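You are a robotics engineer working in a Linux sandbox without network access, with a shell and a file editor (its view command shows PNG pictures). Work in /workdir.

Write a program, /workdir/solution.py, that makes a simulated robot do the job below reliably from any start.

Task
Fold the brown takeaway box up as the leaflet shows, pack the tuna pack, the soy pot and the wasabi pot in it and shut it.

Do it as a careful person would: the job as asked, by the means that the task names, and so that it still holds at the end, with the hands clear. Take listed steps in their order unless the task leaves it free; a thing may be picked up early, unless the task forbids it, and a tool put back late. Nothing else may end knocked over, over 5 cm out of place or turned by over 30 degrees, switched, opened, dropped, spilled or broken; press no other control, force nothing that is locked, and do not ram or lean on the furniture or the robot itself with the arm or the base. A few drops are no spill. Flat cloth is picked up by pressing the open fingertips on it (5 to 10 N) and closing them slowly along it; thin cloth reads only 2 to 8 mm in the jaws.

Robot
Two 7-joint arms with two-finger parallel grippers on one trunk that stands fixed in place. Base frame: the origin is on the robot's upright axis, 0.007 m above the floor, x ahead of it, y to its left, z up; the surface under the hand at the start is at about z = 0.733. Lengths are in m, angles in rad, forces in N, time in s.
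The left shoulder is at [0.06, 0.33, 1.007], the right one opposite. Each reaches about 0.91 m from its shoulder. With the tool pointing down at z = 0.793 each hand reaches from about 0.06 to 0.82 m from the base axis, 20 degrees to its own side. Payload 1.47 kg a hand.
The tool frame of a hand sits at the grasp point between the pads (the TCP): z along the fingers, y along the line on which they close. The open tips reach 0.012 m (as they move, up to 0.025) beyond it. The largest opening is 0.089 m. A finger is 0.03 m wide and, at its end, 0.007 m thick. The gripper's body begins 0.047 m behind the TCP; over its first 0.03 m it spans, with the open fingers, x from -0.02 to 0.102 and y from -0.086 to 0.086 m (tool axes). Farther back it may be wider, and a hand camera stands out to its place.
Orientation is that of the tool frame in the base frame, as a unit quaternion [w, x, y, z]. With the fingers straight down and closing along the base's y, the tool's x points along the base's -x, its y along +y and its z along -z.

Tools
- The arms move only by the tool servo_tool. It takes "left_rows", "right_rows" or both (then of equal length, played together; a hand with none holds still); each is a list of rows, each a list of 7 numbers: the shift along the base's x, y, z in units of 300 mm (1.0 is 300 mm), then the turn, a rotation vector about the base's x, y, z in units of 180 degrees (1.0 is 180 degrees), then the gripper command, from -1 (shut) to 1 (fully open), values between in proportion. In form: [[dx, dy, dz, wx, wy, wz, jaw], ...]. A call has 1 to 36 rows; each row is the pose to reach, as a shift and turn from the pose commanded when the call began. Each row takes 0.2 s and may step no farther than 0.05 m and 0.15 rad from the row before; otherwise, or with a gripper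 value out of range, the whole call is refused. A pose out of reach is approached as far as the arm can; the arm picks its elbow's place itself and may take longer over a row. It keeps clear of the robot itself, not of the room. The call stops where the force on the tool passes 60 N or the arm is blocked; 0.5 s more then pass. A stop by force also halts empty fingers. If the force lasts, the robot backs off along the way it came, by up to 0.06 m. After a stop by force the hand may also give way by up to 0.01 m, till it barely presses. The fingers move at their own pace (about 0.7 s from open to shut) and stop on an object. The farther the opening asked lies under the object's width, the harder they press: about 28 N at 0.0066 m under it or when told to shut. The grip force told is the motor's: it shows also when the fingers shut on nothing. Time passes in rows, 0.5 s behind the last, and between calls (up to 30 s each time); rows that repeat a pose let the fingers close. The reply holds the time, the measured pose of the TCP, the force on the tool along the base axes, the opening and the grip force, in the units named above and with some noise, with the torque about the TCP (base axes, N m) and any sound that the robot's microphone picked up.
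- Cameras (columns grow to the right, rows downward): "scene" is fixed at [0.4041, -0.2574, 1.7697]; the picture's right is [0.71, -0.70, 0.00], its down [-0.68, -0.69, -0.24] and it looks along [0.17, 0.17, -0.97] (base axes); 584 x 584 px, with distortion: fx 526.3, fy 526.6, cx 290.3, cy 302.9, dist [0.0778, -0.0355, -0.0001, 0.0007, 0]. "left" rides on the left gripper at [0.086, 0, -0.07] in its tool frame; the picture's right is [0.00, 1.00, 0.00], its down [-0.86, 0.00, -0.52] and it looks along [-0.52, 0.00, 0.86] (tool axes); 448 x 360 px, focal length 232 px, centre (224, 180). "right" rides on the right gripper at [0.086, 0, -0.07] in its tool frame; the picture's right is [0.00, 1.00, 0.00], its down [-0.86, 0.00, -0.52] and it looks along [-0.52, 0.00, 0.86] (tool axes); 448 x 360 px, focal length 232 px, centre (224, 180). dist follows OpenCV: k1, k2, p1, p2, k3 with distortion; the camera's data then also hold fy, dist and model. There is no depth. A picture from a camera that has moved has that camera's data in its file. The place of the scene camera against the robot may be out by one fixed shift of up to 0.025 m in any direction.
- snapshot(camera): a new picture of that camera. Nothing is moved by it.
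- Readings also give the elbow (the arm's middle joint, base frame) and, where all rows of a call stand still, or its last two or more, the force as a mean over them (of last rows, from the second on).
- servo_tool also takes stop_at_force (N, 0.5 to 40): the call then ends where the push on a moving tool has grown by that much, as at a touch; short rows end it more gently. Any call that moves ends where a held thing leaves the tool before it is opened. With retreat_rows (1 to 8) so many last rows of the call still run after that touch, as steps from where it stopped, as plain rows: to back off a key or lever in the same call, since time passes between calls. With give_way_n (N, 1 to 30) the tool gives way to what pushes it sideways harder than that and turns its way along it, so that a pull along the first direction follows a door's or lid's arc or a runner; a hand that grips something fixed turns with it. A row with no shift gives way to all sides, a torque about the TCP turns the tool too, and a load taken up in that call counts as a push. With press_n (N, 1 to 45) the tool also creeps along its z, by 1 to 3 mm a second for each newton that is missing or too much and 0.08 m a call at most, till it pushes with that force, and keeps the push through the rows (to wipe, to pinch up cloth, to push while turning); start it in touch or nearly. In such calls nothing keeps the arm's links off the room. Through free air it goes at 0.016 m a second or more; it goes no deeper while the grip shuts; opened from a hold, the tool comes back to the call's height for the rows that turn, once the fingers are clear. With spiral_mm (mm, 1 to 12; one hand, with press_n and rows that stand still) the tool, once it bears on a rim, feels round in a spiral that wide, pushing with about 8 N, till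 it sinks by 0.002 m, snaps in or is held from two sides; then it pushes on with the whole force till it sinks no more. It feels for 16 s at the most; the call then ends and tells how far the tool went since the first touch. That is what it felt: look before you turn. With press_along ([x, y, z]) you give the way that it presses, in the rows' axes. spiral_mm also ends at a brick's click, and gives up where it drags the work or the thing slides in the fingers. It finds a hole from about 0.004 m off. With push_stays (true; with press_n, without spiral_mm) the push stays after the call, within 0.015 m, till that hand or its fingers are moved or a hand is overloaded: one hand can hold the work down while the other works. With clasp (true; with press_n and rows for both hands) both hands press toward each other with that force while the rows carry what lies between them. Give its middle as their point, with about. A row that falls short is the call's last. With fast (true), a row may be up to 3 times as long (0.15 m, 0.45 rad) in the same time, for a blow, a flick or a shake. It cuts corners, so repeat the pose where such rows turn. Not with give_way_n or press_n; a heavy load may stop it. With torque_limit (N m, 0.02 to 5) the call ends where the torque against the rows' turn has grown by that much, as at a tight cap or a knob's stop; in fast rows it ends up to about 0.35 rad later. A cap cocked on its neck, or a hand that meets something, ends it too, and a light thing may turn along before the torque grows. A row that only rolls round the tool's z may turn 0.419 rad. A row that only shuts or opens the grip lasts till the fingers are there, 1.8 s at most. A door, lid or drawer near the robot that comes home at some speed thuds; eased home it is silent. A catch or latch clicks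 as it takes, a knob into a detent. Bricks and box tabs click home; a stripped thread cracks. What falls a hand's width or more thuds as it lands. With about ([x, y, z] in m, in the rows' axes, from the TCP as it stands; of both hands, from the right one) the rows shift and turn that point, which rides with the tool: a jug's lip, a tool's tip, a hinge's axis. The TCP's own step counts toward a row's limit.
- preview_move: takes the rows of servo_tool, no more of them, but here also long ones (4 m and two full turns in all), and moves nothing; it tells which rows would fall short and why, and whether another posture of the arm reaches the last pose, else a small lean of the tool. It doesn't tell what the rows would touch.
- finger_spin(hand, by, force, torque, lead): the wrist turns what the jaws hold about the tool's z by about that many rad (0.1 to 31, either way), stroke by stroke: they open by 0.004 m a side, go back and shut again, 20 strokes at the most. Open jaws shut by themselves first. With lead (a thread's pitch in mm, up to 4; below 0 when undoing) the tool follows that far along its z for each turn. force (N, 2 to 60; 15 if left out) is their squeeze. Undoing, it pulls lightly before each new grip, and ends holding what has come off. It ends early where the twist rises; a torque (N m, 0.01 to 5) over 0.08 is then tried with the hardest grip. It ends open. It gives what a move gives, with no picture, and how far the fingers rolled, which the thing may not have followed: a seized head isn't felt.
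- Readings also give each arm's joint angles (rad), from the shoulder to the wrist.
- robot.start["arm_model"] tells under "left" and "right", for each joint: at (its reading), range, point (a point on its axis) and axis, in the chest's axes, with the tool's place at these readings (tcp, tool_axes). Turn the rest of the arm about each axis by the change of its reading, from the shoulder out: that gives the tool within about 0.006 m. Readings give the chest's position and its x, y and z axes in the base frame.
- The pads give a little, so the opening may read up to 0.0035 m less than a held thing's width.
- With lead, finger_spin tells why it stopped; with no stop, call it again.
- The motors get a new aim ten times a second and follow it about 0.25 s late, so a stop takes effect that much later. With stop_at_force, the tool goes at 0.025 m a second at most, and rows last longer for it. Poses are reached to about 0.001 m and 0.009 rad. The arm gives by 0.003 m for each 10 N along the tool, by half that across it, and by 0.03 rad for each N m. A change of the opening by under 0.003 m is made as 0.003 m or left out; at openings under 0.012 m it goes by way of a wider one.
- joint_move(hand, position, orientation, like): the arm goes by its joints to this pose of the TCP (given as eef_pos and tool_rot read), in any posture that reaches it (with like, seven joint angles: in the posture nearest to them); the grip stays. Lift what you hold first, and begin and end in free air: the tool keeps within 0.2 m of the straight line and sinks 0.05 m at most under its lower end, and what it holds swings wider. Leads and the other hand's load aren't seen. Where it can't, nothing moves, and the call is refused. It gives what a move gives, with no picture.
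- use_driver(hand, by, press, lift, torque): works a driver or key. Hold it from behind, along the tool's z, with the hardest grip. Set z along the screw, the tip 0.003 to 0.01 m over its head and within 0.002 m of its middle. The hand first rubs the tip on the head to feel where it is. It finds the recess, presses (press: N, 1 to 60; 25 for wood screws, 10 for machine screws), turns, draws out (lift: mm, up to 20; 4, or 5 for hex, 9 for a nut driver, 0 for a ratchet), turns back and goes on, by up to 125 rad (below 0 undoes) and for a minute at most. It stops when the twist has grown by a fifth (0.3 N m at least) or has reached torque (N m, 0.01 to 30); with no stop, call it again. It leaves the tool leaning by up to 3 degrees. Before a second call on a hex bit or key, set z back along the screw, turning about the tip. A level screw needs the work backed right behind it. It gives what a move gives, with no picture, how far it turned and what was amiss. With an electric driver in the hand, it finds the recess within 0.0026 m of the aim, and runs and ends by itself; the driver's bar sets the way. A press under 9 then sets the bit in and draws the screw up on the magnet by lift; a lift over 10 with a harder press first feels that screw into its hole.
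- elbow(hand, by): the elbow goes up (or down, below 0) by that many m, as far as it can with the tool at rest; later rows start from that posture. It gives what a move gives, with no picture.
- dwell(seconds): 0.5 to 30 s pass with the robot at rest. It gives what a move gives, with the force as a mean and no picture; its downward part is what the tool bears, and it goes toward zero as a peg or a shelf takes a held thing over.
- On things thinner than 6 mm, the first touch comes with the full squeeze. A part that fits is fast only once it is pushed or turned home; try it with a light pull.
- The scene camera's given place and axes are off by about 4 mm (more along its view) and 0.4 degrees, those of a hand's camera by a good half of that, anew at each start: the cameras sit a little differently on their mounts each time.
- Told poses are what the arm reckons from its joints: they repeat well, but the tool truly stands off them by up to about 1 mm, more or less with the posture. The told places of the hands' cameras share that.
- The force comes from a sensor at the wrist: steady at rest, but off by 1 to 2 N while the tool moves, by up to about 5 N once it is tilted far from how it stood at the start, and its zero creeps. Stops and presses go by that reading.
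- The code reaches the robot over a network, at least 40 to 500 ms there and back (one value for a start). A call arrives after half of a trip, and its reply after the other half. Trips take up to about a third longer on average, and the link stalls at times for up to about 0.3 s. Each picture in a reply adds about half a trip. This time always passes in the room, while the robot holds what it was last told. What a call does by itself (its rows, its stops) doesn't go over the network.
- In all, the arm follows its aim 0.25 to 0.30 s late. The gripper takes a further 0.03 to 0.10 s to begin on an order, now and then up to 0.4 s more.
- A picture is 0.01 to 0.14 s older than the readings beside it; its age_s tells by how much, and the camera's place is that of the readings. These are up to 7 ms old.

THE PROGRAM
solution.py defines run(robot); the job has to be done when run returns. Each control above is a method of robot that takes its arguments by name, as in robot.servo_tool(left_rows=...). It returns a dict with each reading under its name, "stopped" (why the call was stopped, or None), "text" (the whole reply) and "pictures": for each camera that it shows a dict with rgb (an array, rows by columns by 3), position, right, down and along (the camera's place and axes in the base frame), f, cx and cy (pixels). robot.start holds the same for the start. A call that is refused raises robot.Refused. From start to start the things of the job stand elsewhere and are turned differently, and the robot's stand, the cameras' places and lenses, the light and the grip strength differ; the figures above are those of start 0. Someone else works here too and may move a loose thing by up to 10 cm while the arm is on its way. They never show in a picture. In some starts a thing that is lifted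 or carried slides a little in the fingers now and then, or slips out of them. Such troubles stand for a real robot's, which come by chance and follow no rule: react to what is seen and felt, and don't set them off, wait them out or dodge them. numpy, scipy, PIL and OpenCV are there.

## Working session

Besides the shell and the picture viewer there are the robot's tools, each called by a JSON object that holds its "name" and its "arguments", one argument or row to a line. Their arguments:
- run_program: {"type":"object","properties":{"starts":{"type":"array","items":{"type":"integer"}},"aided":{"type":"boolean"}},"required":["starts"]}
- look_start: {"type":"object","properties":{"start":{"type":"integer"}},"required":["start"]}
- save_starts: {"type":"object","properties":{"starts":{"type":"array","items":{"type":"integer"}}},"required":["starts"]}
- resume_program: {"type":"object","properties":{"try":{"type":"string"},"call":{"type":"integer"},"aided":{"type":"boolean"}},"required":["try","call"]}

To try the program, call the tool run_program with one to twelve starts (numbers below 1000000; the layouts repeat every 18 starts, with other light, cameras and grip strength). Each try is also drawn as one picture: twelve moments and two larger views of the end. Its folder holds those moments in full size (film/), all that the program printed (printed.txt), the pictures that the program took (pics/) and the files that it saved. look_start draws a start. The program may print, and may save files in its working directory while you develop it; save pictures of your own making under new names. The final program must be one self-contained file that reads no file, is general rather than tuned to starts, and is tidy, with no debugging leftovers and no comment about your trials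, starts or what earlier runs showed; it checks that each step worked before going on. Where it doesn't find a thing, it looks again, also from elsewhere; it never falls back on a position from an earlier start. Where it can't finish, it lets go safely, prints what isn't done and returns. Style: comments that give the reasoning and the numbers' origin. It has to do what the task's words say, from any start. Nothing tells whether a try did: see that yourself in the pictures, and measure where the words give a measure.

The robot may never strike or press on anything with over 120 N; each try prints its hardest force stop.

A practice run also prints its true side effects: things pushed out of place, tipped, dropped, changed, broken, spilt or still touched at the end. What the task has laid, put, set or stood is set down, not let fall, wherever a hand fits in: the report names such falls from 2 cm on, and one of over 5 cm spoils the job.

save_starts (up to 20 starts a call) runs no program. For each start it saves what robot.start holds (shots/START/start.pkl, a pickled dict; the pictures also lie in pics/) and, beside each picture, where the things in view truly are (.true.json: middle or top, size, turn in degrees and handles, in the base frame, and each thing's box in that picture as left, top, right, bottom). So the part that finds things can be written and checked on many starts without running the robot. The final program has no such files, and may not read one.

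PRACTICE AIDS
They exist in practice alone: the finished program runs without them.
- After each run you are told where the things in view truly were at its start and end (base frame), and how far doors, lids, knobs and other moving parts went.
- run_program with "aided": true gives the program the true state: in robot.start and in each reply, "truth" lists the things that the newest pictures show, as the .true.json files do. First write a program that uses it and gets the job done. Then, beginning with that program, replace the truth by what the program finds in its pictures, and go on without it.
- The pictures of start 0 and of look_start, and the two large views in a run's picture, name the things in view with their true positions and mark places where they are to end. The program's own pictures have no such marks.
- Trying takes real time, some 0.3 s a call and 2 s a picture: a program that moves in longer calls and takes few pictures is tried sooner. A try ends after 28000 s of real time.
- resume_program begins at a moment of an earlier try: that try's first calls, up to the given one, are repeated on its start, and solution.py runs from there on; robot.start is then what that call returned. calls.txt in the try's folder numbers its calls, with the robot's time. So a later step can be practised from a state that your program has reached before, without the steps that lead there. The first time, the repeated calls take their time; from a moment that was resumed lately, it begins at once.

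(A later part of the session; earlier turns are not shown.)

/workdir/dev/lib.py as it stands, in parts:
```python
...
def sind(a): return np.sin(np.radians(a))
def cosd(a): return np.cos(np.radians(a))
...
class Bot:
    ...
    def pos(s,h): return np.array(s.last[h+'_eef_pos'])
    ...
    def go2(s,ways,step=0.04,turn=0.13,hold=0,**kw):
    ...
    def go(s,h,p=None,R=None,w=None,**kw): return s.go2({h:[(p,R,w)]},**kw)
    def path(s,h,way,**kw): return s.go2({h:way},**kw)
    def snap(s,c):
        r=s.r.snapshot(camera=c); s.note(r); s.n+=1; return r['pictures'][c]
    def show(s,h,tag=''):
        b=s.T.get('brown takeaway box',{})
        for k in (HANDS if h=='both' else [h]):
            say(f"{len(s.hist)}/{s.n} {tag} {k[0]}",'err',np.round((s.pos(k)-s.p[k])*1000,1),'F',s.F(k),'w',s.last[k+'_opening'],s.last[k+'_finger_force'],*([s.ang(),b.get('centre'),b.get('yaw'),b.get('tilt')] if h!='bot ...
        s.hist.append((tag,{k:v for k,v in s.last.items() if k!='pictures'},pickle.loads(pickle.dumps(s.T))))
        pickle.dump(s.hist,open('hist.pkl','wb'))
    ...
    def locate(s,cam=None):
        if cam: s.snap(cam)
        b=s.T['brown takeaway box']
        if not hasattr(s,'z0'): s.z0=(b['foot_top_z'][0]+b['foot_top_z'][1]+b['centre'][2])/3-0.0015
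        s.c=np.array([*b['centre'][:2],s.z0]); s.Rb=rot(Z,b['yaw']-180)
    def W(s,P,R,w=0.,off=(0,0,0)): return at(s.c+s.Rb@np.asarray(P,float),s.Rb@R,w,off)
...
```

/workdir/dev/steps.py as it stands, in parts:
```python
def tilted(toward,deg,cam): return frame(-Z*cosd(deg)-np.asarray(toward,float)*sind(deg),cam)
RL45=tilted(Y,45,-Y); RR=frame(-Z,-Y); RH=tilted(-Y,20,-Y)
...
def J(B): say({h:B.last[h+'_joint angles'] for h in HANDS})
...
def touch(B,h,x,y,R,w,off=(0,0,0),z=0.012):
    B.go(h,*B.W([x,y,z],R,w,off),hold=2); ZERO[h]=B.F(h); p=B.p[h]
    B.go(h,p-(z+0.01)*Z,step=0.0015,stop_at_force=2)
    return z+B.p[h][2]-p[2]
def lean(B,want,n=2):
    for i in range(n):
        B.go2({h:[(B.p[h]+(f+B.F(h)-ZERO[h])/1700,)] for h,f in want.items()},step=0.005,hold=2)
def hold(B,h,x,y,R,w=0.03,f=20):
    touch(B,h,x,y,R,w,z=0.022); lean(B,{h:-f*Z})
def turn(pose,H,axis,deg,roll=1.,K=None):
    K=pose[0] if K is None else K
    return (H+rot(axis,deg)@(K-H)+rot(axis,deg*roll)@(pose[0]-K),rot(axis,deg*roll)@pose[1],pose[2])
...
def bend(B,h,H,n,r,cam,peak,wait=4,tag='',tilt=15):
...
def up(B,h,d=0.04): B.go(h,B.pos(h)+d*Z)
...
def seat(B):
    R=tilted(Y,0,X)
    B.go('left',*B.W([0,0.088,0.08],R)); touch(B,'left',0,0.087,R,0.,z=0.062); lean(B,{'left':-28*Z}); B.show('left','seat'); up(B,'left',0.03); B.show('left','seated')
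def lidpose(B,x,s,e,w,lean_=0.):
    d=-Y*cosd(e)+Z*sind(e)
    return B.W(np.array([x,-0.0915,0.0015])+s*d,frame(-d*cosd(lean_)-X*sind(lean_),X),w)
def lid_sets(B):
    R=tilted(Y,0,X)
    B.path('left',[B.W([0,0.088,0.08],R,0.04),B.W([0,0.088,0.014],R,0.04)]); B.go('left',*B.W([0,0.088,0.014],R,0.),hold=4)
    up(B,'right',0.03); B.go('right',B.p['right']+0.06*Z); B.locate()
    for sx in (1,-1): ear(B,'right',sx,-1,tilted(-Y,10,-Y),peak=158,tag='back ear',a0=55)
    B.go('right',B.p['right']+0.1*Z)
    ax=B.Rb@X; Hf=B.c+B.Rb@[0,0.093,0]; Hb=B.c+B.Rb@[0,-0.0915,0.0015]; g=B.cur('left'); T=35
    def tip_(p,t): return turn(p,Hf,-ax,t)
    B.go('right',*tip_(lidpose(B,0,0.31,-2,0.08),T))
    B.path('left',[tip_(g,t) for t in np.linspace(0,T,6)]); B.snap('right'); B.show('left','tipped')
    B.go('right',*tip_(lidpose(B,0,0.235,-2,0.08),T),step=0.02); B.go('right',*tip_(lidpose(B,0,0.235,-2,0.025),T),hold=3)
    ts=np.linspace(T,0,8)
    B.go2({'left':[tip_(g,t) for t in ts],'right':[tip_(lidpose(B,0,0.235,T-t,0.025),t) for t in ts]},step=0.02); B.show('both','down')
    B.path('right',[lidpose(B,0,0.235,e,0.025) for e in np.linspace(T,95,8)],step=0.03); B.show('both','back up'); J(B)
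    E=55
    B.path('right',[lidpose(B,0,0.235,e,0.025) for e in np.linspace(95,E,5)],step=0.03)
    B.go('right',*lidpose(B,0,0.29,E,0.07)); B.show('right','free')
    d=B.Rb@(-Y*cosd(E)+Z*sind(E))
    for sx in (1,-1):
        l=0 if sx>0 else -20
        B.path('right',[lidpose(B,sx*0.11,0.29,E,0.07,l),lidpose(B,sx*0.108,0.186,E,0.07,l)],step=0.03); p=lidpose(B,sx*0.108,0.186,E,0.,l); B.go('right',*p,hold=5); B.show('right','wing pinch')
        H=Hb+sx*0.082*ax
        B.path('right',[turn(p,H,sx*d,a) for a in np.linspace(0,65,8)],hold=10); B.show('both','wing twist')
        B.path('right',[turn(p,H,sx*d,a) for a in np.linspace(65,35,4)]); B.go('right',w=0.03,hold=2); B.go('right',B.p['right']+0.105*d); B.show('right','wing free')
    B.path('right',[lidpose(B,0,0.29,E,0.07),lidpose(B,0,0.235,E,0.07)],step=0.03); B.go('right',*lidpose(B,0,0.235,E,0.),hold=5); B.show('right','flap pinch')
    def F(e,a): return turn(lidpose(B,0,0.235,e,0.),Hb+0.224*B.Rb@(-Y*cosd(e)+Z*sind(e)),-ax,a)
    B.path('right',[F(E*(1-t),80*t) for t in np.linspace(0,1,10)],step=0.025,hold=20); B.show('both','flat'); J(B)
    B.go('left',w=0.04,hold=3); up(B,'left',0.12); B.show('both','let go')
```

```bash
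cd /workdir && python3 - <<'E'
s=open('dev/steps.py').read()
s=s.replace("peak=158,tag='back ear'","peak=147,tag='back ear'")
a=s.index("    B.go('right',*tip_(lidpose(B,0,0.31,-2,0.08),T))")
s=s[:a]+'''    def LP(x,s,w,l=0.): return tip_(lidpose(B,x,s,-2,w,l),T)
    B.go('right',*LP(0.11,0.31,0.07))
    B.path('left',[tip_(g,t) for t in np.linspace(0,T,6)]); B.snap('right'); B.show('left','tipped')
    d=-LP(0,0,0)[1][:,2]; Hb=turn((Hb,np.eye(3),0),Hf,-ax,T)[0]
    for sx in (1,-1):
        l=0 if sx>0 else -20
        B.path('right',[LP(sx*0.11,0.29,0.07,l),LP(sx*0.108,0.186,0.07,l)],step=0.03); p=LP(sx*0.108,0.186,0.,l); B.go('right',*p,hold=5); B.show('right','wing pinch')
        H=Hb+sx*0.082*ax
        B.path('right',[turn(p,H,sx*d,a) for a in np.linspace(0,60,8)],hold=10); B.show('both','wing twist')
        B.path('right',[turn(p,H,sx*d,a) for a in np.linspace(60,30,4)]); B.go('right',w=0.03,hold=2); B.go('right',B.p['right']+0.105*d); B.show('right','wing free')
    B.path('right',[LP(0,0.29,0.07),LP(0,0.235,0.07)],step=0.03); B.go('right',*LP(0,0.235,0.),hold=5); B.show('right','flap pinch')
    def F(e,a,w=0.): return turn(lidpose(B,0,0.235,e,w),B.c+B.Rb@([0,-0.0915,0.0015]+0.224*(-Y*cosd(e)+Z*sind(e))),-ax,a)
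    B.path('right',[tip_(F(-2,a),T) for a in np.linspace(0,60,6)],step=0.025,hold=10); B.show('both','flap twist')
    B.path('right',[tip_(F(-2,a),T) for a in np.linspace(60,30,3)]+[tip_(F(-2,30,0.015),T)])
    ts=np.linspace(T,0,8)
    B.go2({'left':[tip_(g,t) for t in ts],'right':[tip_(F(T-t,30,0.015),t) for t in ts]},step=0.02); B.show('both','down')
    B.path('right',[F(e,30-e/5,0.015) for e in np.linspace(T,97,8)],step=0.03,hold=20); B.snap('scene'); B.show('both','back up'); J(B)
    B.path('right',[F(e,30,0.015) for e in np.linspace(97,20,8)],step=0.03)
    B.go('right',w=0.05,hold=2); B.go('right',B.p['right']-0.06*B.R['right'][:,2]); B.show('right','free')
    B.go('left',w=0.04,hold=3); up(B,'left',0.1); B.show('both','let go')
def lid_bends(B,pw=165,pf=165):
    B.locate(); B.go('right',*B.W([0.1,-0.36,0.2],RR))
    B.path('left',[B.W([0,-0.05,0.14],RL45,0.),B.W([-0.03,-0.19,0.11],RL45,0.)])
    for sx in (1,-1):
        hold(B,'left',-0.03*sx,-0.19,RL45,w=0.); B.locate(); B.show('left','lid held')
        bend(B,'right',(sx*0.082,-0.255),sx*X,0.042,-Y,pw,tag='wing')
        if sx>0: B.path('right',[B.W([0.1,-0.3,0.1],RR),B.W([-0.12,-0.3,0.1],RR)]); up(B,'left',0.01); B.go('left',B.p['left']+0.06*X)
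    B.go('right',*B.W([-0.1,-0.38,0.09],RR))
    bend(B,'right',(0.,-0.3155),-Y,0.0425,X,pf,tag='flap')
    B.go('right',B.p['right']+0.15*Z-0.05*Y); up(B,'left',0.15); B.snap('scene'); B.show('left','lid done')
'''
open('dev/steps.py','w').write(s)
E
cat > dev/e11.py <<'E'
def run(robot):
    B=Bot(robot); B.locate()
    seat(B); lid_sets(B); B.snap('scene'); lid_bends(B)
E
cat dev/lib.py dev/steps.py dev/e11.py > solution.py
```

```text
(no output)
```

{"name": "resume_program", "arguments": {
  "try": "034_start1",
  "call": 142,
  "aided": true
}}

```text
start 1: the program crashed; ended at 435 s after 40 calls; force stops 0; side effects: takeaway front is still touched; takeaway inner is still touched; takeaway flap is still touched; picture: runs/037_start1/film.png
truly, at the start (base frame, m): brown takeaway box middle [0.523, -0.13, 0.746], turned 177.0 degrees; tuna pack middle [0.501, 0.191, 0.758], turned 39.0 degrees; brown takeaway box inside top [0.523, -0.132, 0.747], turned 177.0 degrees; soy pot middle [0.457, 0.244, 0.759], turned 39.0 degrees; wasabi pot middle [0.412, 0.3, 0.759], turned 39.0 degrees; grinder nut middle [0.415, 0.442, 0.911], turned -87.0 degrees; grinder head middle [0.415, 0.442, 0.88], turned -87.0 degrees; brown takeaway box right side middle [0.411, -0.125, 0.746], turned to 0.0 degrees (shut 90.0, open 0.0); grinder barrel middle [0.415, 0.442, 0.816], turned -87.0 degrees; brown takeaway box right back ear middle [0.406, -0.241, 0.746], turned to 0.1 degrees (shut 90.0, open 0.0); brown takeaway box back wall middle [0.518, -0.247, 0.746], turned to 0.0 degrees (shut 90.0, open 0.0); brown takeaway box right front ear middle [0.417, -0.007, 0.746], turned to -0.0 degrees (shut 90.0, open 0.0); order tray middle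 [0.457, 0.244, 0.748], turned 39.0 degrees; brown takeaway box front wall middle [0.529, -0.013, 0.746], turned to 0.1 degrees (shut 90.0, open 0.0); grinder foot middle [0.415, 0.442, 0.828], turned -87.0 degrees; brown takeaway box wall top middle [0.531, 0.016, 0.746], turned to 0.0 degrees (shut 90.0, open 0.0)
truly, at the end (base frame, m): brown takeaway box middle [0.522, -0.126, 0.746], turned 178.0 degrees; tuna pack middle [0.501, 0.191, 0.758], turned 39.0 degrees; brown takeaway box inside top [0.521, -0.128, 0.748], turned 178.0 degrees; soy pot middle [0.457, 0.244, 0.759], turned 39.0 degrees; wasabi pot middle [0.412, 0.3, 0.759], turned 39.0 degrees; brown takeaway box front wall middle [0.525, -0.035, 0.772], turned to 89.9 degrees (shut 90.0, open 0.0); brown takeaway box inner wall middle [0.525, -0.041, 0.771], turned to 87.7 degrees (shut 90.0, open 0.0); brown takeaway box wall top middle [0.525, -0.038, 0.797], turned to 92.9 degrees (shut 90.0, open 0.0); brown takeaway box lid flap middle [0.519, -0.188, 0.986], turned to 31.1 degrees (shut 90.0, open 0.0); brown takeaway box left front ear middle [0.582, -0.04, 0.772], turned to 89.6 degrees (shut 90.0, open 0.0); brown takeaway box lid middle [0.518, -0.211, 0.883], turned to 9.2 degrees (shut 90.0, open 0.0); brown takeaway box left side middle [0.608, -0.13, 0.772], turned to 89.9 degrees (shut 90.0, open 0.0); brown takeaway box right side middle [0.435, -0.123, 0.772], turned to 89.8 degrees (shut 90.0, open 0.0); brown takeaway box left lid wing middle [0.618, -0.204, 0.885], turned to 29.8 degrees (shut 90.0, open 0.0); brown takeaway box right lid wing middle [0.419, -0.197, 0.885], turned to 29.9 degrees (shut 90.0, open 0.0); brown takeaway box back wall middle [0.518, -0.219, 0.772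], turned to 87.3 degrees (shut 90.0, open 0.0)
truly, parts that move: brown takeaway box right side turns from 90 (shut) to 0 (open) degrees: 0 at the start, 0 to 89.9 on the way, 89.8 at the end; brown takeaway box right back ear turns from 90 (shut) to 0 (open) degrees: 0.1 at the start, 0.1 to 151.1 on the way, 88.8 at the end; brown takeaway box back wall turns from 90 (shut) to 0 (open) degrees: 0 at the start, -0.5 to 87.3 on the way, 87.3 at the end; brown takeaway box right front ear turns from 90 (shut) to 0 (open) degrees: -0 at the start, -0 to -0 on the way, -0 at the end; brown takeaway box front wall turns from 90 (shut) to 0 (open) degrees: 0.1 at the start, 0.1 to 90.5 on the way, 89.9 at the end; brown takeaway box wall top turns from 90 (shut) to 0 (open) degrees: 0 at the start, 0 to 93.1 on the way, 92.9 at the end; brown takeaway box left back ear turns from 90 (shut) to 0 (open) degrees: 81.3 at the start, 81.3 to 154.9 on the way, 90.8 at the end; brown takeaway box inner wall turns from 90 (shut) to 0 (open) degrees: 99.2 at the start, 86.3 to 99.2 on the way, 87.7 at the end
Traceback (most recent call last):
  File "solution.py", line 292, in run
    seat(B); lid_sets(B); B.snap('scene'); lid_bends(B)
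             ~~~~~~~~^^^
  File "solution.py", line 277, in lid_sets
    B.path('right',[F(e,30,0.015) for e in np.linspace(97,20,8)],step=0.03)
    ~~~~~~^^^^^^^^^^^^^^^^^^^^^^^^^^^^^^^^^^^^^^^^^^^^^^^^^^^^^^^^^^^^^^^^^
  File "solution.py", line 94, in path
    def path(s,h,way,**kw): return s.go2({h:way},**kw)
                                   ~~~~~^^^^^^^^^^^^^^
  File "solution.py", line 92, in go2
    return s.play(out,**kw)
           ~~~~~~^^^^^^^^^^
  File "solution.py", line 69, in play
    if short: say({h:s.last[h+'_joint angles'] for h in HANDS}); raise SystemError('short')
                                                                 ^^^^^^^^^^^^^^^^^^^^^^^^^^
SystemError: short
```

```bash
cd /workdir && sed -i 's/|fw)/|fw|iw|wt)/' L2; ./L 'ear rest'; ./L2 | grep -v -e ear -e seat
```

```text
runs/037_start1
3/13 back ear rest r err [ 0.2 -1.1 -0.2] F [-0.3  0.1  0. ] w 0.0 22.6 fw=90 iw=88 lbe=91 lfe=90 ls=90 rbe=81 rs=90 wt=93 [0.522, -0.127, 0.746] 178.0 0
5/16 back ear rest r err [-0.4 -0.4 -0.1] F [-0.2  0.2  0. ] w 0.0 22.6 fw=90 iw=88 lbe=91 lfe=90 ls=90 rbe=89 rs=90 wt=93 [0.521, -0.126, 0.746] 178.0 0
runs/037_start1
6/20 tipped l err [ 0.  -0.1 -0.2] F [0.3 0.4 1.9] w 0.0097 27.3 [0.522, -0.109, 0.798] 178.0 34
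7/22 wing pinch r err [ 0.2 -0.8 -0. ] F [-0.1  0.8  0.4] w 0.0027 24.9 l=-2 [0.522, -0.11, 0.798] 178.0 34
8/23 wing twist l err [ 0.2 -0.1  0.2] F [1.  0.  2.2] w 0.0097 28.1
8/23 wing twist r err [-0.4 -0.5  0.5] F [0.1 0.8 0.2] w 0.0032 24.9 llw=59 [0.523, -0.11, 0.798] 178.0 34
9/26 wing free r err [ 0.1 -0.8 -0.1] F [-0.3  1.   0.2] w 0.03 0.1 llw=30 [0.522, -0.11, 0.798] 178.0 34
10/28 wing pinch r err [ 0.1 -0.7  0.3] F [-0.5  1.4 -0.1] w 0.0027 24.5 llw~30 [0.522, -0.11, 0.798] 178.0 34
11/29 wing twist l err [ 0.   0.  -0.2] F [1.  1.1 2. ] w 0.0097 27.9
11/29 wing twist r err [-0.2 -0.9  0.5] F [-0.9 -0.1  0. ] w 0.0032 24.7 llw~30 l=-2 rlw=59 [0.522, -0.109, 0.798] 178.0 34
12/32 wing free r err [ 0.5 -0.2  0.1] F [-0.3  1.1 -0.1] w 0.03 0.1 llw~30 l~-2 rlw=30 [0.522, -0.11, 0.798] 178.0 34
13/34 flap pinch r err [ 0.4 -1.  -0. ] F [-0.3  1.   0.1] w 0.0027 24.9 llw=30 l=-2 rlw=30 [0.522, -0.11, 0.797] 178.0 34
14/35 flap twist l err [-0.1 -0.3 -0.1] F [ 0.1 -0.7  2. ] w 0.0097 27.7
14/35 flap twist r err [ 0.2 -0.7  0.5] F [ 0.1  1.1 -0.3] w 0.0032 24.7 llw=30 lf=58 rlw=30 [0.522, -0.11, 0.797] 178.0 34
15/37 down l err [0.4 0.4 0.1] F [ 0.5  1.4 -0.1] w 0.0092 27.8
15/37 down r err [ 0.  -1.4  0.3] F [-0.2 -0.8 -0.1] w 0.0151 0.0 llw=30 l=15 lf=31 rlw=30 [0.522, -0.127, 0.747] 178.0 1
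16/39 back up l err [-0.1  0.5  0. ] F [0.2 0.5 0.2] w 0.0092 28.2
16/39 back up r err [ 0.5 -1.   0.7] F [ 0.  -0.7  0. ] w 0.0151 0.1 bw=86 llw=30 l=10 lf=31 rlw=30 [0.521, -0.126, 0.746] 178.0 0
{'left': [1.147, 0.731, -0.576, 1.681, 0.485, 0.874, 0.335], 'right': [-0.021, 0.15, 0.501, 1.772, -0.347, 1.407, 0.604]}
   ! 40 ['right hand out of reach, approached as far as the arm can: row 3 (row 3: the arm would meet the other arm; short by 0.003 m and 0.07 rad)']
{'left': [1.147, 0.731, -0.576, 1.681, 0.485, 0.874, 0.333], 'right': [0.056, 0.311, 0.595, 1.639, -0.604, 1.637, 0.775]}
```

```bash
cd /workdir && python3 - <<'E'
s=open('dev/steps.py').read()
a=s.index("    B.path('right',[tip_(F(-2,a),T) for a in np.linspace(0,60,6)]"); b=s.index("    B.go('right',w=0.05,hold=2); B.go('right',B.p['right']-0.06*B.R")
s=s[:a]+'''    ts=np.linspace(T,0,8)
    B.go2({'left':[tip_(g,t) for t in ts],'right':[tip_(F(T-t,-4),t) for t in ts]},step=0.02); B.show('both','down')
    B.path('right',[F(e,-4) for e in np.linspace(T,93,8)],step=0.03,hold=20); B.snap('scene'); B.show('both','back up'); J(B)
    B.path('right',[F(e,0) for e in np.linspace(93,25,8)],step=0.03)
    B.path('right',[F(25,a) for a in np.linspace(0,60,6)],step=0.025,hold=10); B.show('both','flap twist')
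    B.path('right',[F(25,a) for a in np.linspace(60,30,3)])
'''+s[b:]
s=s.replace("peak=147","peak=150")
open('dev/steps.py','w').write(s)
E
cat dev/lib.py dev/steps.py dev/e11.py > solution.py
```

```text
(no output)
```

{"name": "resume_program", "arguments": {
  "try": "034_start1",
  "call": 142,
  "aided": true
}}

```text
start 1: the program ran to its end; ended at 542 s after 83 calls; force stops 0; side effects: none; picture: runs/038_start1/film.png
truly, at the start (base frame, m): brown takeaway box middle [0.523, -0.13, 0.746], turned 177.0 degrees; tuna pack middle [0.501, 0.191, 0.758], turned 39.0 degrees; brown takeaway box inside top [0.523, -0.132, 0.747], turned 177.0 degrees; soy pot middle [0.457, 0.244, 0.759], turned 39.0 degrees; wasabi pot middle [0.412, 0.3, 0.759], turned 39.0 degrees; grinder nut middle [0.415, 0.442, 0.911], turned -87.0 degrees; grinder head middle [0.415, 0.442, 0.88], turned -87.0 degrees; brown takeaway box right side middle [0.411, -0.125, 0.746], turned to 0.0 degrees (shut 90.0, open 0.0); grinder barrel middle [0.415, 0.442, 0.816], turned -87.0 degrees; brown takeaway box right back ear middle [0.406, -0.241, 0.746], turned to 0.1 degrees (shut 90.0, open 0.0); brown takeaway box back wall middle [0.518, -0.247, 0.746], turned to 0.0 degrees (shut 90.0, open 0.0); brown takeaway box right front ear middle [0.417, -0.007, 0.746], turned to -0.0 degrees (shut 90.0, open 0.0); order tray middle [0.457, 0.244, 0.748], turned 39.0 degrees; brown takeaway box front wall middle [0.529, -0.013, 0.746], turned to 0.1 degrees (shut 90.0, open 0.0); grinder foot middle [0.415, 0.442, 0.828], turned -87.0 degrees; brown takeaway box wall top middle [0.531, 0.016, 0.746], turned to 0.0 degrees (shut 90.0, open 0.0)
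truly, at the end (base frame, m): brown takeaway box middle [0.521, -0.127, 0.746], turned 178.0 degrees; tuna pack middle [0.501, 0.191, 0.758], turned 39.0 degrees; brown takeaway box inside top [0.521, -0.129, 0.747], turned 178.0 degrees; brown takeaway box left lid wing middle [0.594, -0.336, 0.83], turned to 96.3 degrees (shut 90.0, open 0.0); brown takeaway box lid middle [0.514, -0.34, 0.811], turned to -0.6 degrees (shut 90.0, open 0.0); brown takeaway box lid flap middle [0.511, -0.427, 0.869], turned to 31.0 degrees (shut 90.0, open 0.0); brown takeaway box right lid wing middle [0.434, -0.331, 0.83], turned to 96.4 degrees (shut 90.0, open 0.0); brown takeaway box back wall middle [0.517, -0.241, 0.758], turned to 28.5 degrees (shut 90.0, open 0.0); brown takeaway box left back ear middle [0.576, -0.216, 0.772], turned to 92.3 degrees (shut 90.0, open 0.0); brown takeaway box right back ear middle [0.46, -0.212, 0.772], turned to 91.5 degrees (shut 90.0, open 0.0); brown takeaway box left side middle [0.608, -0.13, 0.772], turned to 89.9 degrees (shut 90.0, open 0.0); brown takeaway box right side middle [0.435, -0.124, 0.772], turned to 89.8 degrees (shut 90.0, open 0.0); press leaflet middle [0.826, -0.391, 0.877], turned -87.0 degrees; brown takeaway box wall top middle [0.524, -0.038, 0.797], turned to 91.3 degrees (shut 90.0, open 0.0); brown takeaway box inner wall middle [0.524, -0.042, 0.772], turned to 87.9 degrees (shut 90.0, open 0.0); brown takeaway box left front ear middle [0.581, -0.041, 0.772], turned to 89.6 degrees (shut 90.0, open 0.0)
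truly, parts that move: brown takeaway box right side turns from 90 (shut) to 0 (open) degrees: 0 at the start, 0 to 89.9 on the way, 89.8 at the end; brown takeaway box right back ear turns from 90 (shut) to 0 (open) degrees: 0.1 at the start, 0.1 to 157.2 on the way, 91.5 at the end; brown takeaway box back wall turns from 90 (shut) to 0 (open) degrees: 0 at the start, -0.5 to 84.3 on the way, 28.5 at the end; brown takeaway box right front ear turns from 90 (shut) to 0 (open) degrees: -0 at the start, -0 to -0 on the way, -0 at the end; brown takeaway box front wall turns from 90 (shut) to 0 (open) degrees: 0.1 at the start, 0.1 to 90.5 on the way, 89.5 at the end; brown takeaway box wall top turns from 90 (shut) to 0 (open) degrees: 0 at the start, 0 to 93 on the way, 91.3 at the end; brown takeaway box left back ear turns from 90 (shut) to 0 (open) degrees: 81.3 at the start, 81.3 to 158.5 on the way, 92.3 at the end; brown takeaway box inner wall turns from 90 (shut) to 0 (open) degrees: 99.2 at the start, 86.3 to 99.2 on the way, 87.9 at the end
```

```bash
cd /workdir && ./L2 | grep -v -e ear -e seat | tail -n +11
```

```text
13/34 flap pinch r err [ 0.1 -0.8  0.8] F [-0.3 -0.6  0.9] w 0.0027 25.0 llw=30 l=-2 rlw=30 [0.522, -0.108, 0.799] 178.0 34
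14/35 down l err [0.2 0.7 0.6] F [0.3 2.3 0.1] w 0.0097 27.6
14/35 down r err [ 0.7 -1.3  0.3] F [-0.2 -1.1  0.5] w 0.0032 25.0 llw=30 l=14 lf=-6 rlw=30 [0.522, -0.126, 0.747] 178.0 0
15/37 back up l err [-0.7  1.2  0.6] F [-2.   0.3 -0.2] w 0.0097 28.2
15/37 back up r err [ 0.2 -0.7  1. ] F [ 1.5 -0.7  2.5] w 0.0032 24.7 bw=84 llw=30 l=11 lf=-6 rlw=30 [0.521, -0.126, 0.746] 178.0 0
{'left': [1.141, 0.724, -0.569, 1.686, 0.478, 0.871, 0.337], 'right': [-0.208, -0.01, 0.463, 1.939, 0.016, 1.204, 0.286]}
16/39 flap twist l err [-0.5  1.4  0.8] F [-0.6  2.   0. ] w 0.0097 28.0
16/39 flap twist r err [ 0.3 -1.   0.3] F [ 0.  -1.2  1. ] w 0.0032 25.4 bw~84 llw=30 lf=60 rlw=30 [0.521, -0.125, 0.746] 178.0 0
17/42 free r err [-0.1 -0.7 -0.3] F [-0.2  0.5  0. ] w 0.05 0.1 bw~84 llw=30 l=-2 lf=31 rlw~30 [0.521, -0.127, 0.746] 178.0 0
18/44 let go l err [-1.  -0.5  0.3] F [ 0.2  0.4 -0.2] w 0.0403 0.1
18/44 let go r err [ 0.2 -0.6 -0.2] F [-0.1  0.5  0.1] w 0.05 0.1 bw~84 llw=30 l=-2 lf=31 rlw=30 [0.521, -0.127, 0.746] 178.0 0
19/51 lid held l err [ 2.8 -3.1 15.4] F [-1.4  3.1 19.1] w 0.0 22.0 bw=25 llw=30 lf=31 rlw=30 [0.521, -0.136, 0.785] 178.0 25
20/53 wing in l err [ 2.8 -3.1 15.4] F [-1.4  2.9 19.1] w 0.0 21.2
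20/53 wing in r err [ 2.2 -0.1  2.3] F [ 4.4 -0.4  1.1] w 0.0 22.3 bw=25 llw=36 lf=31 rlw=30 [0.521, -0.136, 0.785] 178.0 25
21/54 wing 50 r err [ 0.8 -0.4  0.2] F [ 3.3 -0.6 -2.6] w 0.0 22.6 bw=25 llw=62 lf=31 rlw=30 [0.521, -0.136, 0.785] 178.0 25
22/56 wing peak r err [ 2.6 -0.5  5.2] F [ 2.5 -0.6  4.7] w 0.0 21.5 bw=25 llw=163 lf=31 rlw=30 [0.521, -0.136, 0.785] 178.0 25
23/57 wing peak r err [ 2.6 -0.7  4.9] F [ 2.5 -1.1  4.7] w 0.0 22.4 bw=25 llw=165 lf=31 rlw=30 [0.521, -0.136, 0.785] 178.0 25
24/58 wing rest r err [ 0.  -0.3  0.6] F [-0.1  0.2  0.1] w 0.0 22.6 bw=25 llw=96 lf=31 rlw=30 [0.521, -0.136, 0.785] 178.0 25
25/65 lid held l err [ 2.4 -2.7 15.8] F [-1.   2.6 17.7] w 0.0 21.7 bw=25 llw=96 lf=31 rlw=30 [0.521, -0.136, 0.784] 178.0 25
26/67 wing in l err [ 2.5 -2.7 15.8] F [-0.4  1.9 17.3] w 0.0 21.7
26/67 wing in r err [-2.5 -0.9  0.4] F [-4.7  1.2  0.8] w 0.0 22.7 bw=25 llw=96 lf=31 rlw=36 [0.521, -0.136, 0.784] 178.0 25
27/68 wing 50 r err [-1.5 -0.9 -0.1] F [-3.5 -0.1 -3.3] w 0.0 22.3 bw=25 llw=96 lf=31 rlw=62 [0.521, -0.136, 0.784] 178.0 25
28/70 wing peak r err [ 2.4 -1.9  4.3] F [-1.6 -1.3  4.2] w 0.0 22.1 bw=25 llw=96 lf=31 rlw=163 [0.521, -0.136, 0.784] 178.0 25
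29/71 wing peak r err [ 2.9 -1.5  4.3] F [-0.9 -1.   4.6] w 0.0 21.7 bw=25 llw=96 lf=31 rlw=164 [0.521, -0.136, 0.784] 178.0 25
30/72 wing rest r err [-0.5 -1.3  1. ] F [-0.4  0.4 -0.3] w 0.0 22.7 bw=25 llw=96 lf=31 rlw=96 [0.521, -0.136, 0.784] 178.0 25
31/75 flap in l err [ 2.7 -2.9 15.8] F [ 0.9 -0.3 16.6] w 0.0 22.5
31/75 flap in r err [-0.1 -0.5  1. ] F [-0.2  0.3 -0.1] w 0.0 22.8 bw=25 llw=96 lf=31 rlw=96 [0.521, -0.136, 0.784] 178.0 25
32/76 flap 50 r err [-0.1 -0.6  1.3] F [-0.2  0.1 -0.2] w 0.0 22.6 bw=25 llw=96 lf=31 rlw=96 [0.521, -0.136, 0.784] 178.0 25
33/78 flap peak r err [-0.3 -0.8  1.3] F [-0.2  0.1  0. ] w 0.0 23.0 bw=25 llw=96 lf=31 rlw=96 [0.521, -0.136, 0.784] 178.0 25
34/79 flap peak r err [-0.2 -0.8  1.4] F [-0.2  0.1  0. ] w 0.0 23.2 bw=25 llw=96 lf=31 rlw=96 [0.521, -0.136, 0.784] 178.0 25
35/80 flap rest r err [-0.6 -0.5  1.1] F [-0.2  0.3 -0.3] w 0.0 22.7 bw=25 llw=96 lf=31 rlw=96 [0.521, -0.136, 0.784] 178.0 25
36/83 lid done l err [-0.3  0.3 -0.1] F [0.6 0.1 2.6] w 0.0 22.8 bw=28 llw=96 lf=31 rlw=96 [0.521, -0.127, 0.746] 178.0 0
```

```bash
cd /workdir && cat >> dev/steps.py <<'E'
def shut(B):
    B.locate(); R=tilted(Y,0,X)
    B.path('left',[B.W([0,0.06,0.14],R,0.04),B.W([0,0.088,0.08],R,0.04),B.W([0,0.088,0.014],R,0.04)]); B.go('left',*B.W([0,0.088,0.014],R,0.),hold=4); B.locate()
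    def P(y,z,t):
        R=tilted(-Y,t,X); return B.W([0,y,z],R,0.,(0,np.sign(R[:,1]@Y)*0.007,0))
    def O(e): return P(-0.0915-0.212*cosd(e)-0.0015,0.0015+0.212*sind(e),30)
    def Q(a,r=0.155): return P(-0.0915+r*sind(a)-0.0015*cosd(a),0.0527+r*cosd(a)+0.0015*sind(a)+0.014*sind(max(0,a-70)),np.interp(a,[30,70],[30,20]))
    B.path('right',[P(-0.36,0.2,30),P(-0.34,0.06,30)]+[O(e) for e in np.linspace(15,90,10)],step=0.025); B.show('both','up')
    B.path('right',[Q(a) for a in np.linspace(0,35,5)],step=0.02); B.snap('scene'); B.show('both','35')
    B.go('left',*B.W([0,0.092,0.014],R,0.025),hold=2); B.show('both','open'); B.path('left',[B.W([0,0.092,0.065],R,0.025),B.W([0,0.2,0.1],RL45,0.)]); B.show('right','left away')
    for a in (50,60,70,75,80,85,88,90,92):
        B.go('right',*Q(a),step=0.01); B.snap('left'); B.show('right','lid %d'%a)
    lean(B,{'right':-20*Z}); B.go('right',hold=20); B.show('right','pressed')
    B.go('right',B.pos('right')+0.15*Z,step=0.015,hold=5); B.snap('left'); B.show('right','off')
E
cat > dev/e11.py <<'E'
def run(robot):
    B=Bot(robot); B.locate()
    B.go('left',*B.W([0,-0.19,0.11],RL45,0.)); hold(B,'left',0,-0.19,RL45,w=0.)
    bend(B,'right',(0.,-0.3155),-Y,0.0425,X,168,tag='flap')
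    B.go('right',B.p['right']+0.15*Z-0.05*Y); up(B,'left',0.15); B.snap('scene'); B.show('left','lid done')
    shut(B)
E
cat dev/lib.py dev/steps.py dev/e11.py > solution.py; tail -1 runs/038_start1/calls.txt
```

```text
225 541.8 s snapshot
```

{"name": "resume_program", "arguments": {
  "try": "038_start1",
  "call": 225,
  "aided": true
}}

```text
start 1: the program ran to its end; ended at 623 s after 45 calls; force stops 0; side effects: takeaway lid is still touched; picture: runs/039_start1/film.png
truly, at the start (base frame, m): brown takeaway box middle [0.523, -0.13, 0.746], turned 177.0 degrees; tuna pack middle [0.501, 0.191, 0.758], turned 39.0 degrees; brown takeaway box inside top [0.523, -0.132, 0.747], turned 177.0 degrees; soy pot middle [0.457, 0.244, 0.759], turned 39.0 degrees; wasabi pot middle [0.412, 0.3, 0.759], turned 39.0 degrees; grinder nut middle [0.415, 0.442, 0.911], turned -87.0 degrees; grinder head middle [0.415, 0.442, 0.88], turned -87.0 degrees; brown takeaway box right side middle [0.411, -0.125, 0.746], turned to 0.0 degrees (shut 90.0, open 0.0); grinder barrel middle [0.415, 0.442, 0.816], turned -87.0 degrees; brown takeaway box right back ear middle [0.406, -0.241, 0.746], turned to 0.1 degrees (shut 90.0, open 0.0); brown takeaway box back wall middle [0.518, -0.247, 0.746], turned to 0.0 degrees (shut 90.0, open 0.0); brown takeaway box right front ear middle [0.417, -0.007, 0.746], turned to -0.0 degrees (shut 90.0, open 0.0); order tray middle [0.457, 0.244, 0.748], turned 39.0 degrees; brown takeaway box front wall middle [0.529, -0.013, 0.746], turned to 0.1 degrees (shut 90.0, open 0.0); grinder foot middle [0.415, 0.442, 0.828], turned -87.0 degrees; brown takeaway box wall top middle [0.531, 0.016, 0.746],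 turned to 0.0 degrees (shut 90.0, open 0.0)
truly, at the end (base frame, m): brown takeaway box middle [0.526, 0.034, 0.754], turned -176.0 degrees; tuna pack middle [0.499, 0.208, 0.758], turned 38.0 degrees; brown takeaway box inside top [0.526, 0.033, 0.755], turned -176.0 degrees; soy pot middle [0.457, 0.263, 0.759], turned 38.0 degrees; wasabi pot middle [0.413, 0.32, 0.759], turned 38.0 degrees; brown takeaway box lid flap middle [0.53, -0.035, 0.978], turned to 100.2 degrees (shut 90.0, open 0.0); brown takeaway box lid middle [0.532, -0.062, 0.897], turned to 18.1 degrees (shut 90.0, open 0.0); brown takeaway box wall top middle [0.519, 0.127, 0.797], turned to 90.0 degrees (shut 90.0, open 0.0); brown takeaway box inner wall middle [0.52, 0.121, 0.772], turned to 89.2 degrees (shut 90.0, open 0.0); brown takeaway box front wall middle [0.519, 0.128, 0.772], turned to 89.4 degrees (shut 90.0, open 0.0); brown takeaway box right lid wing middle [0.451, -0.047, 0.899], turned to 96.2 degrees (shut 90.0, open 0.0); brown takeaway box left lid wing middle [0.61, -0.036, 0.899], turned to 96.1 degrees (shut 90.0, open 0.0); brown takeaway box left side middle [0.612, 0.043, 0.779], turned to 89.9 degrees (shut 90.0, open 0.0); brown takeaway box right side middle [0.439, 0.031, 0.779], turned to 89.8 degrees (shut 90.0, open 0.0); brown takeaway box left back ear middle [0.589, -0.046, 0.786], turned to 91.9 degrees (shut 90.0, open 0.0); brown takeaway box back wall middle [0.532, -0.063, 0.786], turned to 71.6 degrees (shut 90.0, open 0.0)
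truly, parts that move: brown takeaway box right side turns from 90 (shut) to 0 (open) degrees: 0 at the start, 0 to 89.9 on the way, 89.8 at the end; brown takeaway box right back ear turns from 90 (shut) to 0 (open) degrees: 0.1 at the start, 0.1 to 157.2 on the way, 91.5 at the end; brown takeaway box back wall turns from 90 (shut) to 0 (open) degrees: 0 at the start, -1.2 to 90.5 on the way, 71.6 at the end; brown takeaway box right front ear turns from 90 (shut) to 0 (open) degrees: -0 at the start, -0 to -0 on the way, -0 at the end; brown takeaway box front wall turns from 90 (shut) to 0 (open) degrees: 0.1 at the start, 0.1 to 90.5 on the way, 89.4 at the end; brown takeaway box wall top turns from 90 (shut) to 0 (open) degrees: 0 at the start, 0 to 93 on the way, 90 at the end; brown takeaway box left back ear turns from 90 (shut) to 0 (open) degrees: 81.3 at the start, 81.3 to 158.5 on the way, 91.9 at the end; brown takeaway box inner wall turns from 90 (shut) to 0 (open) degrees: 99.2 at the start, 86.3 to 99.2 on the way, 89.2 at the end
```

```bash
cd /workdir && ./L2 | tail -n +6
```

```text
3/11 flap peak r err [1.9 1.2 2.7] F [1.  0.1 3.6] w 0.0 22.6 bw=27 llw=96 lf=170 rlw=96 [0.521, -0.137, 0.788] 178.0 27
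4/12 flap rest r err [-0.7  0.1  0. ] F [-0.5  0.3  0. ] w 0.0 23.1 bw=27 llw=96 lf=100 rlw=96 [0.521, -0.137, 0.788] 178.0 27
5/15 lid done l err [-0.7 -0.1  0. ] F [0.8 0.  3.4] w 0.0 22.7 bw=30 llw=96 lf=100 rlw=96 [0.521, -0.127, 0.746] 178.0 0
6/18 up l err [0.1 0.7 0.1] F [0.2 0.5 0.1] w 0.0092 27.8
6/18 up r err [ 0.2  0.4 -0.1] F [ 0.  -0.2 -0.3] w 0.0 22.6 bw=85 llw=96 l=7 lf=100 rlw=96 [0.521, -0.127, 0.746] 178.0 0
7/20 35 l err [0.2 0.8 0.1] F [0.2 0.9 0.1] w 0.0092 28.1
7/20 35 r err [0.3 0.4 0.5] F [ 0.  -0.6  0.3] w 0.0 22.5 bw=90 llw~96 l=34 lf=100 rlw=96 [0.521, -0.127, 0.746] 178.0 0
8/21 open l err [-0.7  0.3  0. ] F [0.4 0.4 0.1] w 0.0252 0.1
8/21 open r err [-0.   0.3  0.4] F [-0.4 -0.3  0.4] w 0.0 22.7 bw=90 llw~96 l=30 lf=100 rlw=96 [0.522, -0.116, 0.746] 178.0 0
9/22 left away r err [-0.   0.3  0.3] F [-0.2 -0.1  0.1] w 0.0 22.1 bw=87 llw~96 l=23 lf=100 rlw=96 [0.523, -0.081, 0.746] 178.0 0
10/24 lid 50 r err [-0.6  0.1  0.1] F [ 0.  -0.1  0.2] w 0.0 22.6 bw=90 llw=96 l=23 lf=100 rlw=96 [0.524, -0.053, 0.746] 178.0 0
11/26 lid 60 r err [-0.4  0.3 -0.2] F [-0.3 -0.1  0.1] w 0.0 23.1 bw=89 llw=96 l=23 lf=100 rlw=96 [0.525, -0.024, 0.746] 178.0 0
12/28 lid 70 r err [-0.2  0.3 -0.1] F [-0.6 -0.4  0.9] w 0.0 22.5 bw=90 llw=96 l=23 lf=100 rlw=96 [0.526, -0.006, 0.746] 178.0 0
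13/30 lid 75 r err [-0.3 -0.4  0.2] F [-0.2 -0.3  0.6] w 0.0 23.2 bw=90 llw=96 l=23 lf=100 rlw=96 [0.526, 0.003, 0.746] 178.0 0
14/32 lid 80 r err [ 0.4 -0.4  1.1] F [ 0.4 -1.2  1.9] w 0.0 22.6 bw=90 llw=96 l=26 lf=100 rlw=96 [0.527, 0.009, 0.746] 178.0 0
15/34 lid 85 r err [-0.2  0.4 -0.3] F [-0.1 -0.9  0.5] w 0.0 22.9 bw=90 llw=96 l=21 lf=100 rlw=96 [0.526, 0.021, 0.746] 180.0 0
16/36 lid 88 r err [ 0.1 -0.3  0.7] F [ 0.3 -0.9  1.6] w 0.0 22.5 bw=90 llw=96 l=22 lf=100 rlw=96 [0.526, 0.023, 0.746] -180.0 0
17/38 lid 90 r err [-0.1 -0.1  0.1] F [ 0.5 -1.4  1.4] w 0.0 22.8 bw=90 llw=96 l=20 lf=100 rlw=96 [0.525, 0.026, 0.746] -179.0 0
18/40 lid 92 r err [-0.1 -0.4  0.8] F [ 0.4 -1.4  1.9] w 0.0 22.8 bw=90 llw=96 l=19 lf=100 rlw=96 [0.525, 0.028, 0.746] -178.0 0
19/43 pressed r err [ 1.6  1.5 11.6] F [-6.4 -2.4 17.9] w 0.0 22.8 bw=90 llw=96 l=15 lf=100 rlw=96 [0.525, 0.032, 0.746] -177.0 0
20/45 off r err [0.  0.1 0.1] F [-0.1  0.  -0.3] w 0.0 23.0 bw=72 llw=96 l=18 lf=100 rlw=96 [0.526, 0.034, 0.754] -176.0 5
```

```bash
cd /workdir && python3 - <<'E'
s=open('dev/steps.py').read()
a=s.index("    B.locate(); R=tilted(Y,0,X)\n    B.path('left',[B.W([0,0.06,0.14]"); b=s.index("    def P(y,z,t):")
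s=s[:a]+'''    B.locate(); R=tilted(Y,35,X); off=(0,np.sign(R[:,1]@Y)*0.007,0)
    B.path('left',[B.W([0,0.088,0.14],R)]); touch(B,'left',0,0.088,R,0.,off,z=0.065); lean(B,{'left':-18*Z}); B.locate()
'''+s[b:]
s=s.replace("np.linspace(0,35,5)],step=0.02); B.snap('scene'); B.show('both','35')","np.linspace(0,66,8)],step=0.02); B.snap('scene'); B.show('both','66')")
s=s.replace("B.go('left',*B.W([0,0.092,0.014],R,0.025),hold=2); B.show('both','open'); B.path('left',[B.W([0,0.092,0.065],R,0.025),B.W([0,0.2,0.1],RL45,0.)])","B.path('left',[B.W([0,0.09,0.06],R,0.,off),B.W([0,0.2,0.1],R,0.)])")
s=s.replace("for a in (50,60,70,75,80,85,88,90,92)","for a in (75,80,85,88,90)")
open('dev/steps.py','w').write(s)
E
cat > dev/e11.py <<'E'
def run(robot):
    B=Bot(robot); B.locate()
    shut(B)
E
cat dev/lib.py dev/steps.py dev/e11.py > solution.py
```

```text
(no output)
```

{"name": "resume_program", "arguments": {
  "try": "039_start1",
  "call": 240,
  "aided": true
}}

```text
start 1: the program ran to its end; ended at 618 s after 24 calls; force stops 0; side effects: none; picture: runs/040_start1/film.png
truly, at the start (base frame, m): brown takeaway box middle [0.523, -0.13, 0.746], turned 177.0 degrees; tuna pack middle [0.501, 0.191, 0.758], turned 39.0 degrees; brown takeaway box inside top [0.523, -0.132, 0.747], turned 177.0 degrees; soy pot middle [0.457, 0.244, 0.759], turned 39.0 degrees; wasabi pot middle [0.412, 0.3, 0.759], turned 39.0 degrees; grinder nut middle [0.415, 0.442, 0.911], turned -87.0 degrees; grinder head middle [0.415, 0.442, 0.88], turned -87.0 degrees; brown takeaway box right side middle [0.411, -0.125, 0.746], turned to 0.0 degrees (shut 90.0, open 0.0); grinder barrel middle [0.415, 0.442, 0.816], turned -87.0 degrees; brown takeaway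 box right back ear middle [0.406, -0.241, 0.746], turned to 0.1 degrees (shut 90.0, open 0.0); brown takeaway box back wall middle [0.518, -0.247, 0.746], turned to 0.0 degrees (shut 90.0, open 0.0); brown takeaway box right front ear middle [0.417, -0.007, 0.746], turned to -0.0 degrees (shut 90.0, open 0.0); order tray middle [0.457, 0.244, 0.748], turned 39.0 degrees; brown takeaway box front wall middle [0.529, -0.013, 0.746], turned to 0.1 degrees (shut 90.0, open 0.0); grinder foot middle [0.415, 0.442, 0.828], turned -87.0 degrees; brown takeaway box wall top middle [0.531, 0.016, 0.746], turned to 0.0 degrees (shut 90.0, open 0.0)
truly, at the end (base frame, m): brown takeaway box middle [0.521, -0.126, 0.746], turned 178.0 degrees; tuna pack middle [0.501, 0.191, 0.758], turned 39.0 degrees; brown takeaway box inside top [0.521, -0.128, 0.748], turned 178.0 degrees; soy pot middle [0.457, 0.244, 0.759], turned 39.0 degrees; wasabi pot middle [0.412, 0.3, 0.759], turned 39.0 degrees; brown takeaway box lid flap middle [0.523, -0.079, 0.885], turned to 100.1 degrees (shut 90.0, open 0.0); brown takeaway box lid middle [0.52, -0.157, 0.85], turned to 60.0 degrees (shut 90.0, open 0.0); brown takeaway box wall top middle [0.524, -0.038, 0.797], turned to 91.7 degrees (shut 90.0, open 0.0); brown takeaway box front wall middle [0.525, -0.034, 0.772], turned to 89.4 degrees (shut 90.0, open 0.0); brown takeaway box inner wall middle [0.524, -0.041, 0.772], turned to 87.5 degrees (shut 90.0, open 0.0); brown takeaway box left lid wing middle [0.601, -0.144, 0.836], turned to 96.2 degrees (shut 90.0, open 0.0); brown takeaway box right lid wing middle [0.441, -0.139, 0.836], turned to 96.3 degrees (shut 90.0, open 0.0); brown takeaway box left front ear middle [0.582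, -0.04, 0.772], turned to 89.6 degrees (shut 90.0, open 0.0); order tray middle [0.457, 0.244, 0.748], turned 39.0 degrees; brown takeaway box left side middle [0.608, -0.129, 0.772], turned to 89.9 degrees (shut 90.0, open 0.0); brown takeaway box right side middle [0.435, -0.123, 0.772], turned to 89.8 degrees (shut 90.0, open 0.0)
truly, parts that move: brown takeaway box right side turns from 90 (shut) to 0 (open) degrees: 0 at the start, 0 to 89.8 on the way, 89.8 at the end; brown takeaway box right back ear turns from 90 (shut) to 0 (open) degrees: 0.1 at the start, 0.1 to 91.7 on the way, 89.1 at the end; brown takeaway box back wall turns from 90 (shut) to 0 (open) degrees: 0 at the start, 0 to 90.6 on the way, 81.9 at the end; brown takeaway box right front ear turns from 90 (shut) to 0 (open) degrees: -0 at the start, -0 to -0 on the way, -0 at the end; brown takeaway box front wall turns from 90 (shut) to 0 (open) degrees: 0.1 at the start, 0.1 to 90.5 on the way, 89.4 at the end; brown takeaway box wall top turns from 90 (shut) to 0 (open) degrees: 0 at the start, 0 to 91.7 on the way, 91.7 at the end; brown takeaway box left lid wing turns from 90 (shut) to 0 (open) degrees: 96.3 at the start, 96.2 to 96.3 on the way, 96.2 at the end; brown takeaway box lid turns from 90 (shut) to 0 (open) degrees: -0.6 at the start, -1.1 to 92 on the way, 60 at the end
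```

```bash
cd /workdir && ./L2
```

```text
runs/040_start1
0/6 up l err [ 3.3 -2.6 11.2] F [ 0.3 -0.1 16.6] w 0.0 22.4
0/6 up r err [-0.8  0.3  0.1] F [-0.5 -0.1 -0.3] w 0.0 22.0 bw=85 llw=96 l=7 lf=100 rlw=96 [0.521, -0.127, 0.746] 178.0 0
1/8 66 l err [ 3.3 -2.5 11.2] F [-0.2  0.4 17. ] w 0.0 23.0
1/8 66 r err [-0.4 -0.2  0.1] F [-0.2 -0.3  0.5] w 0.0 22.9 bw=90 llw=96 l=65 lf=100 rlw=96 [0.521, -0.127, 0.746] 178.0 0
2/9 left away r err [-0.1 -0.5  0.2] F [-0.3 -0.3  0.4] w 0.0 22.4 bw=90 llw=96 l=65 lf=100 rlw=96 [0.521, -0.126, 0.746] 178.0 0
3/11 lid 75 r err [0.  0.3 0.2] F [-0.3  0.   0.6] w 0.0 22.4 bw=90 llw=96 l=74 lf=100 rlw=96 [0.521, -0.126, 0.746] 178.0 0
4/13 lid 80 r err [ 0.1 -0.3 -0.1] F [0.1 0.  0.5] w 0.0 22.7 bw=90 llw=96 l=79 lf=100 rlw=96 [0.521, -0.126, 0.746] 178.0 0
5/15 lid 85 r err [-0.3 -0.2  0.1] F [0.2 0.1 0.5] w 0.0 22.4 bw=90 llw=96 l=84 lf=100 rlw=96 [0.521, -0.126, 0.746] 178.0 0
6/17 lid 88 r err [ 0.2 -0.7  0.1] F [-0.2  0.1  0.7] w 0.0 23.5 bw=90 llw=96 l=87 lf=100 rlw=96 [0.521, -0.126, 0.746] 178.0 0
7/19 lid 90 r err [ 0.3 -0.5  0.1] F [-0.1  0.3  0.4] w 0.0 22.8 bw=90 llw=96 l=89 lf=100 rlw=96 [0.521, -0.126, 0.746] 178.0 0
8/22 pressed r err [ 2.4  1.3 10.9] F [-5.5 -2.  17.9] w 0.0 22.4 bw=91 llw=96 l=92 lf=102 rlw=96 [0.521, -0.126, 0.746] 178.0 0
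9/24 off r err [-0.1  0.1  0.2] F [-0.2  0.2 -0.1] w 0.0 22.6 bw=82 llw=96 l=60 lf=100 rlw=96 [0.521, -0.126, 0.746] 178.0 0
```

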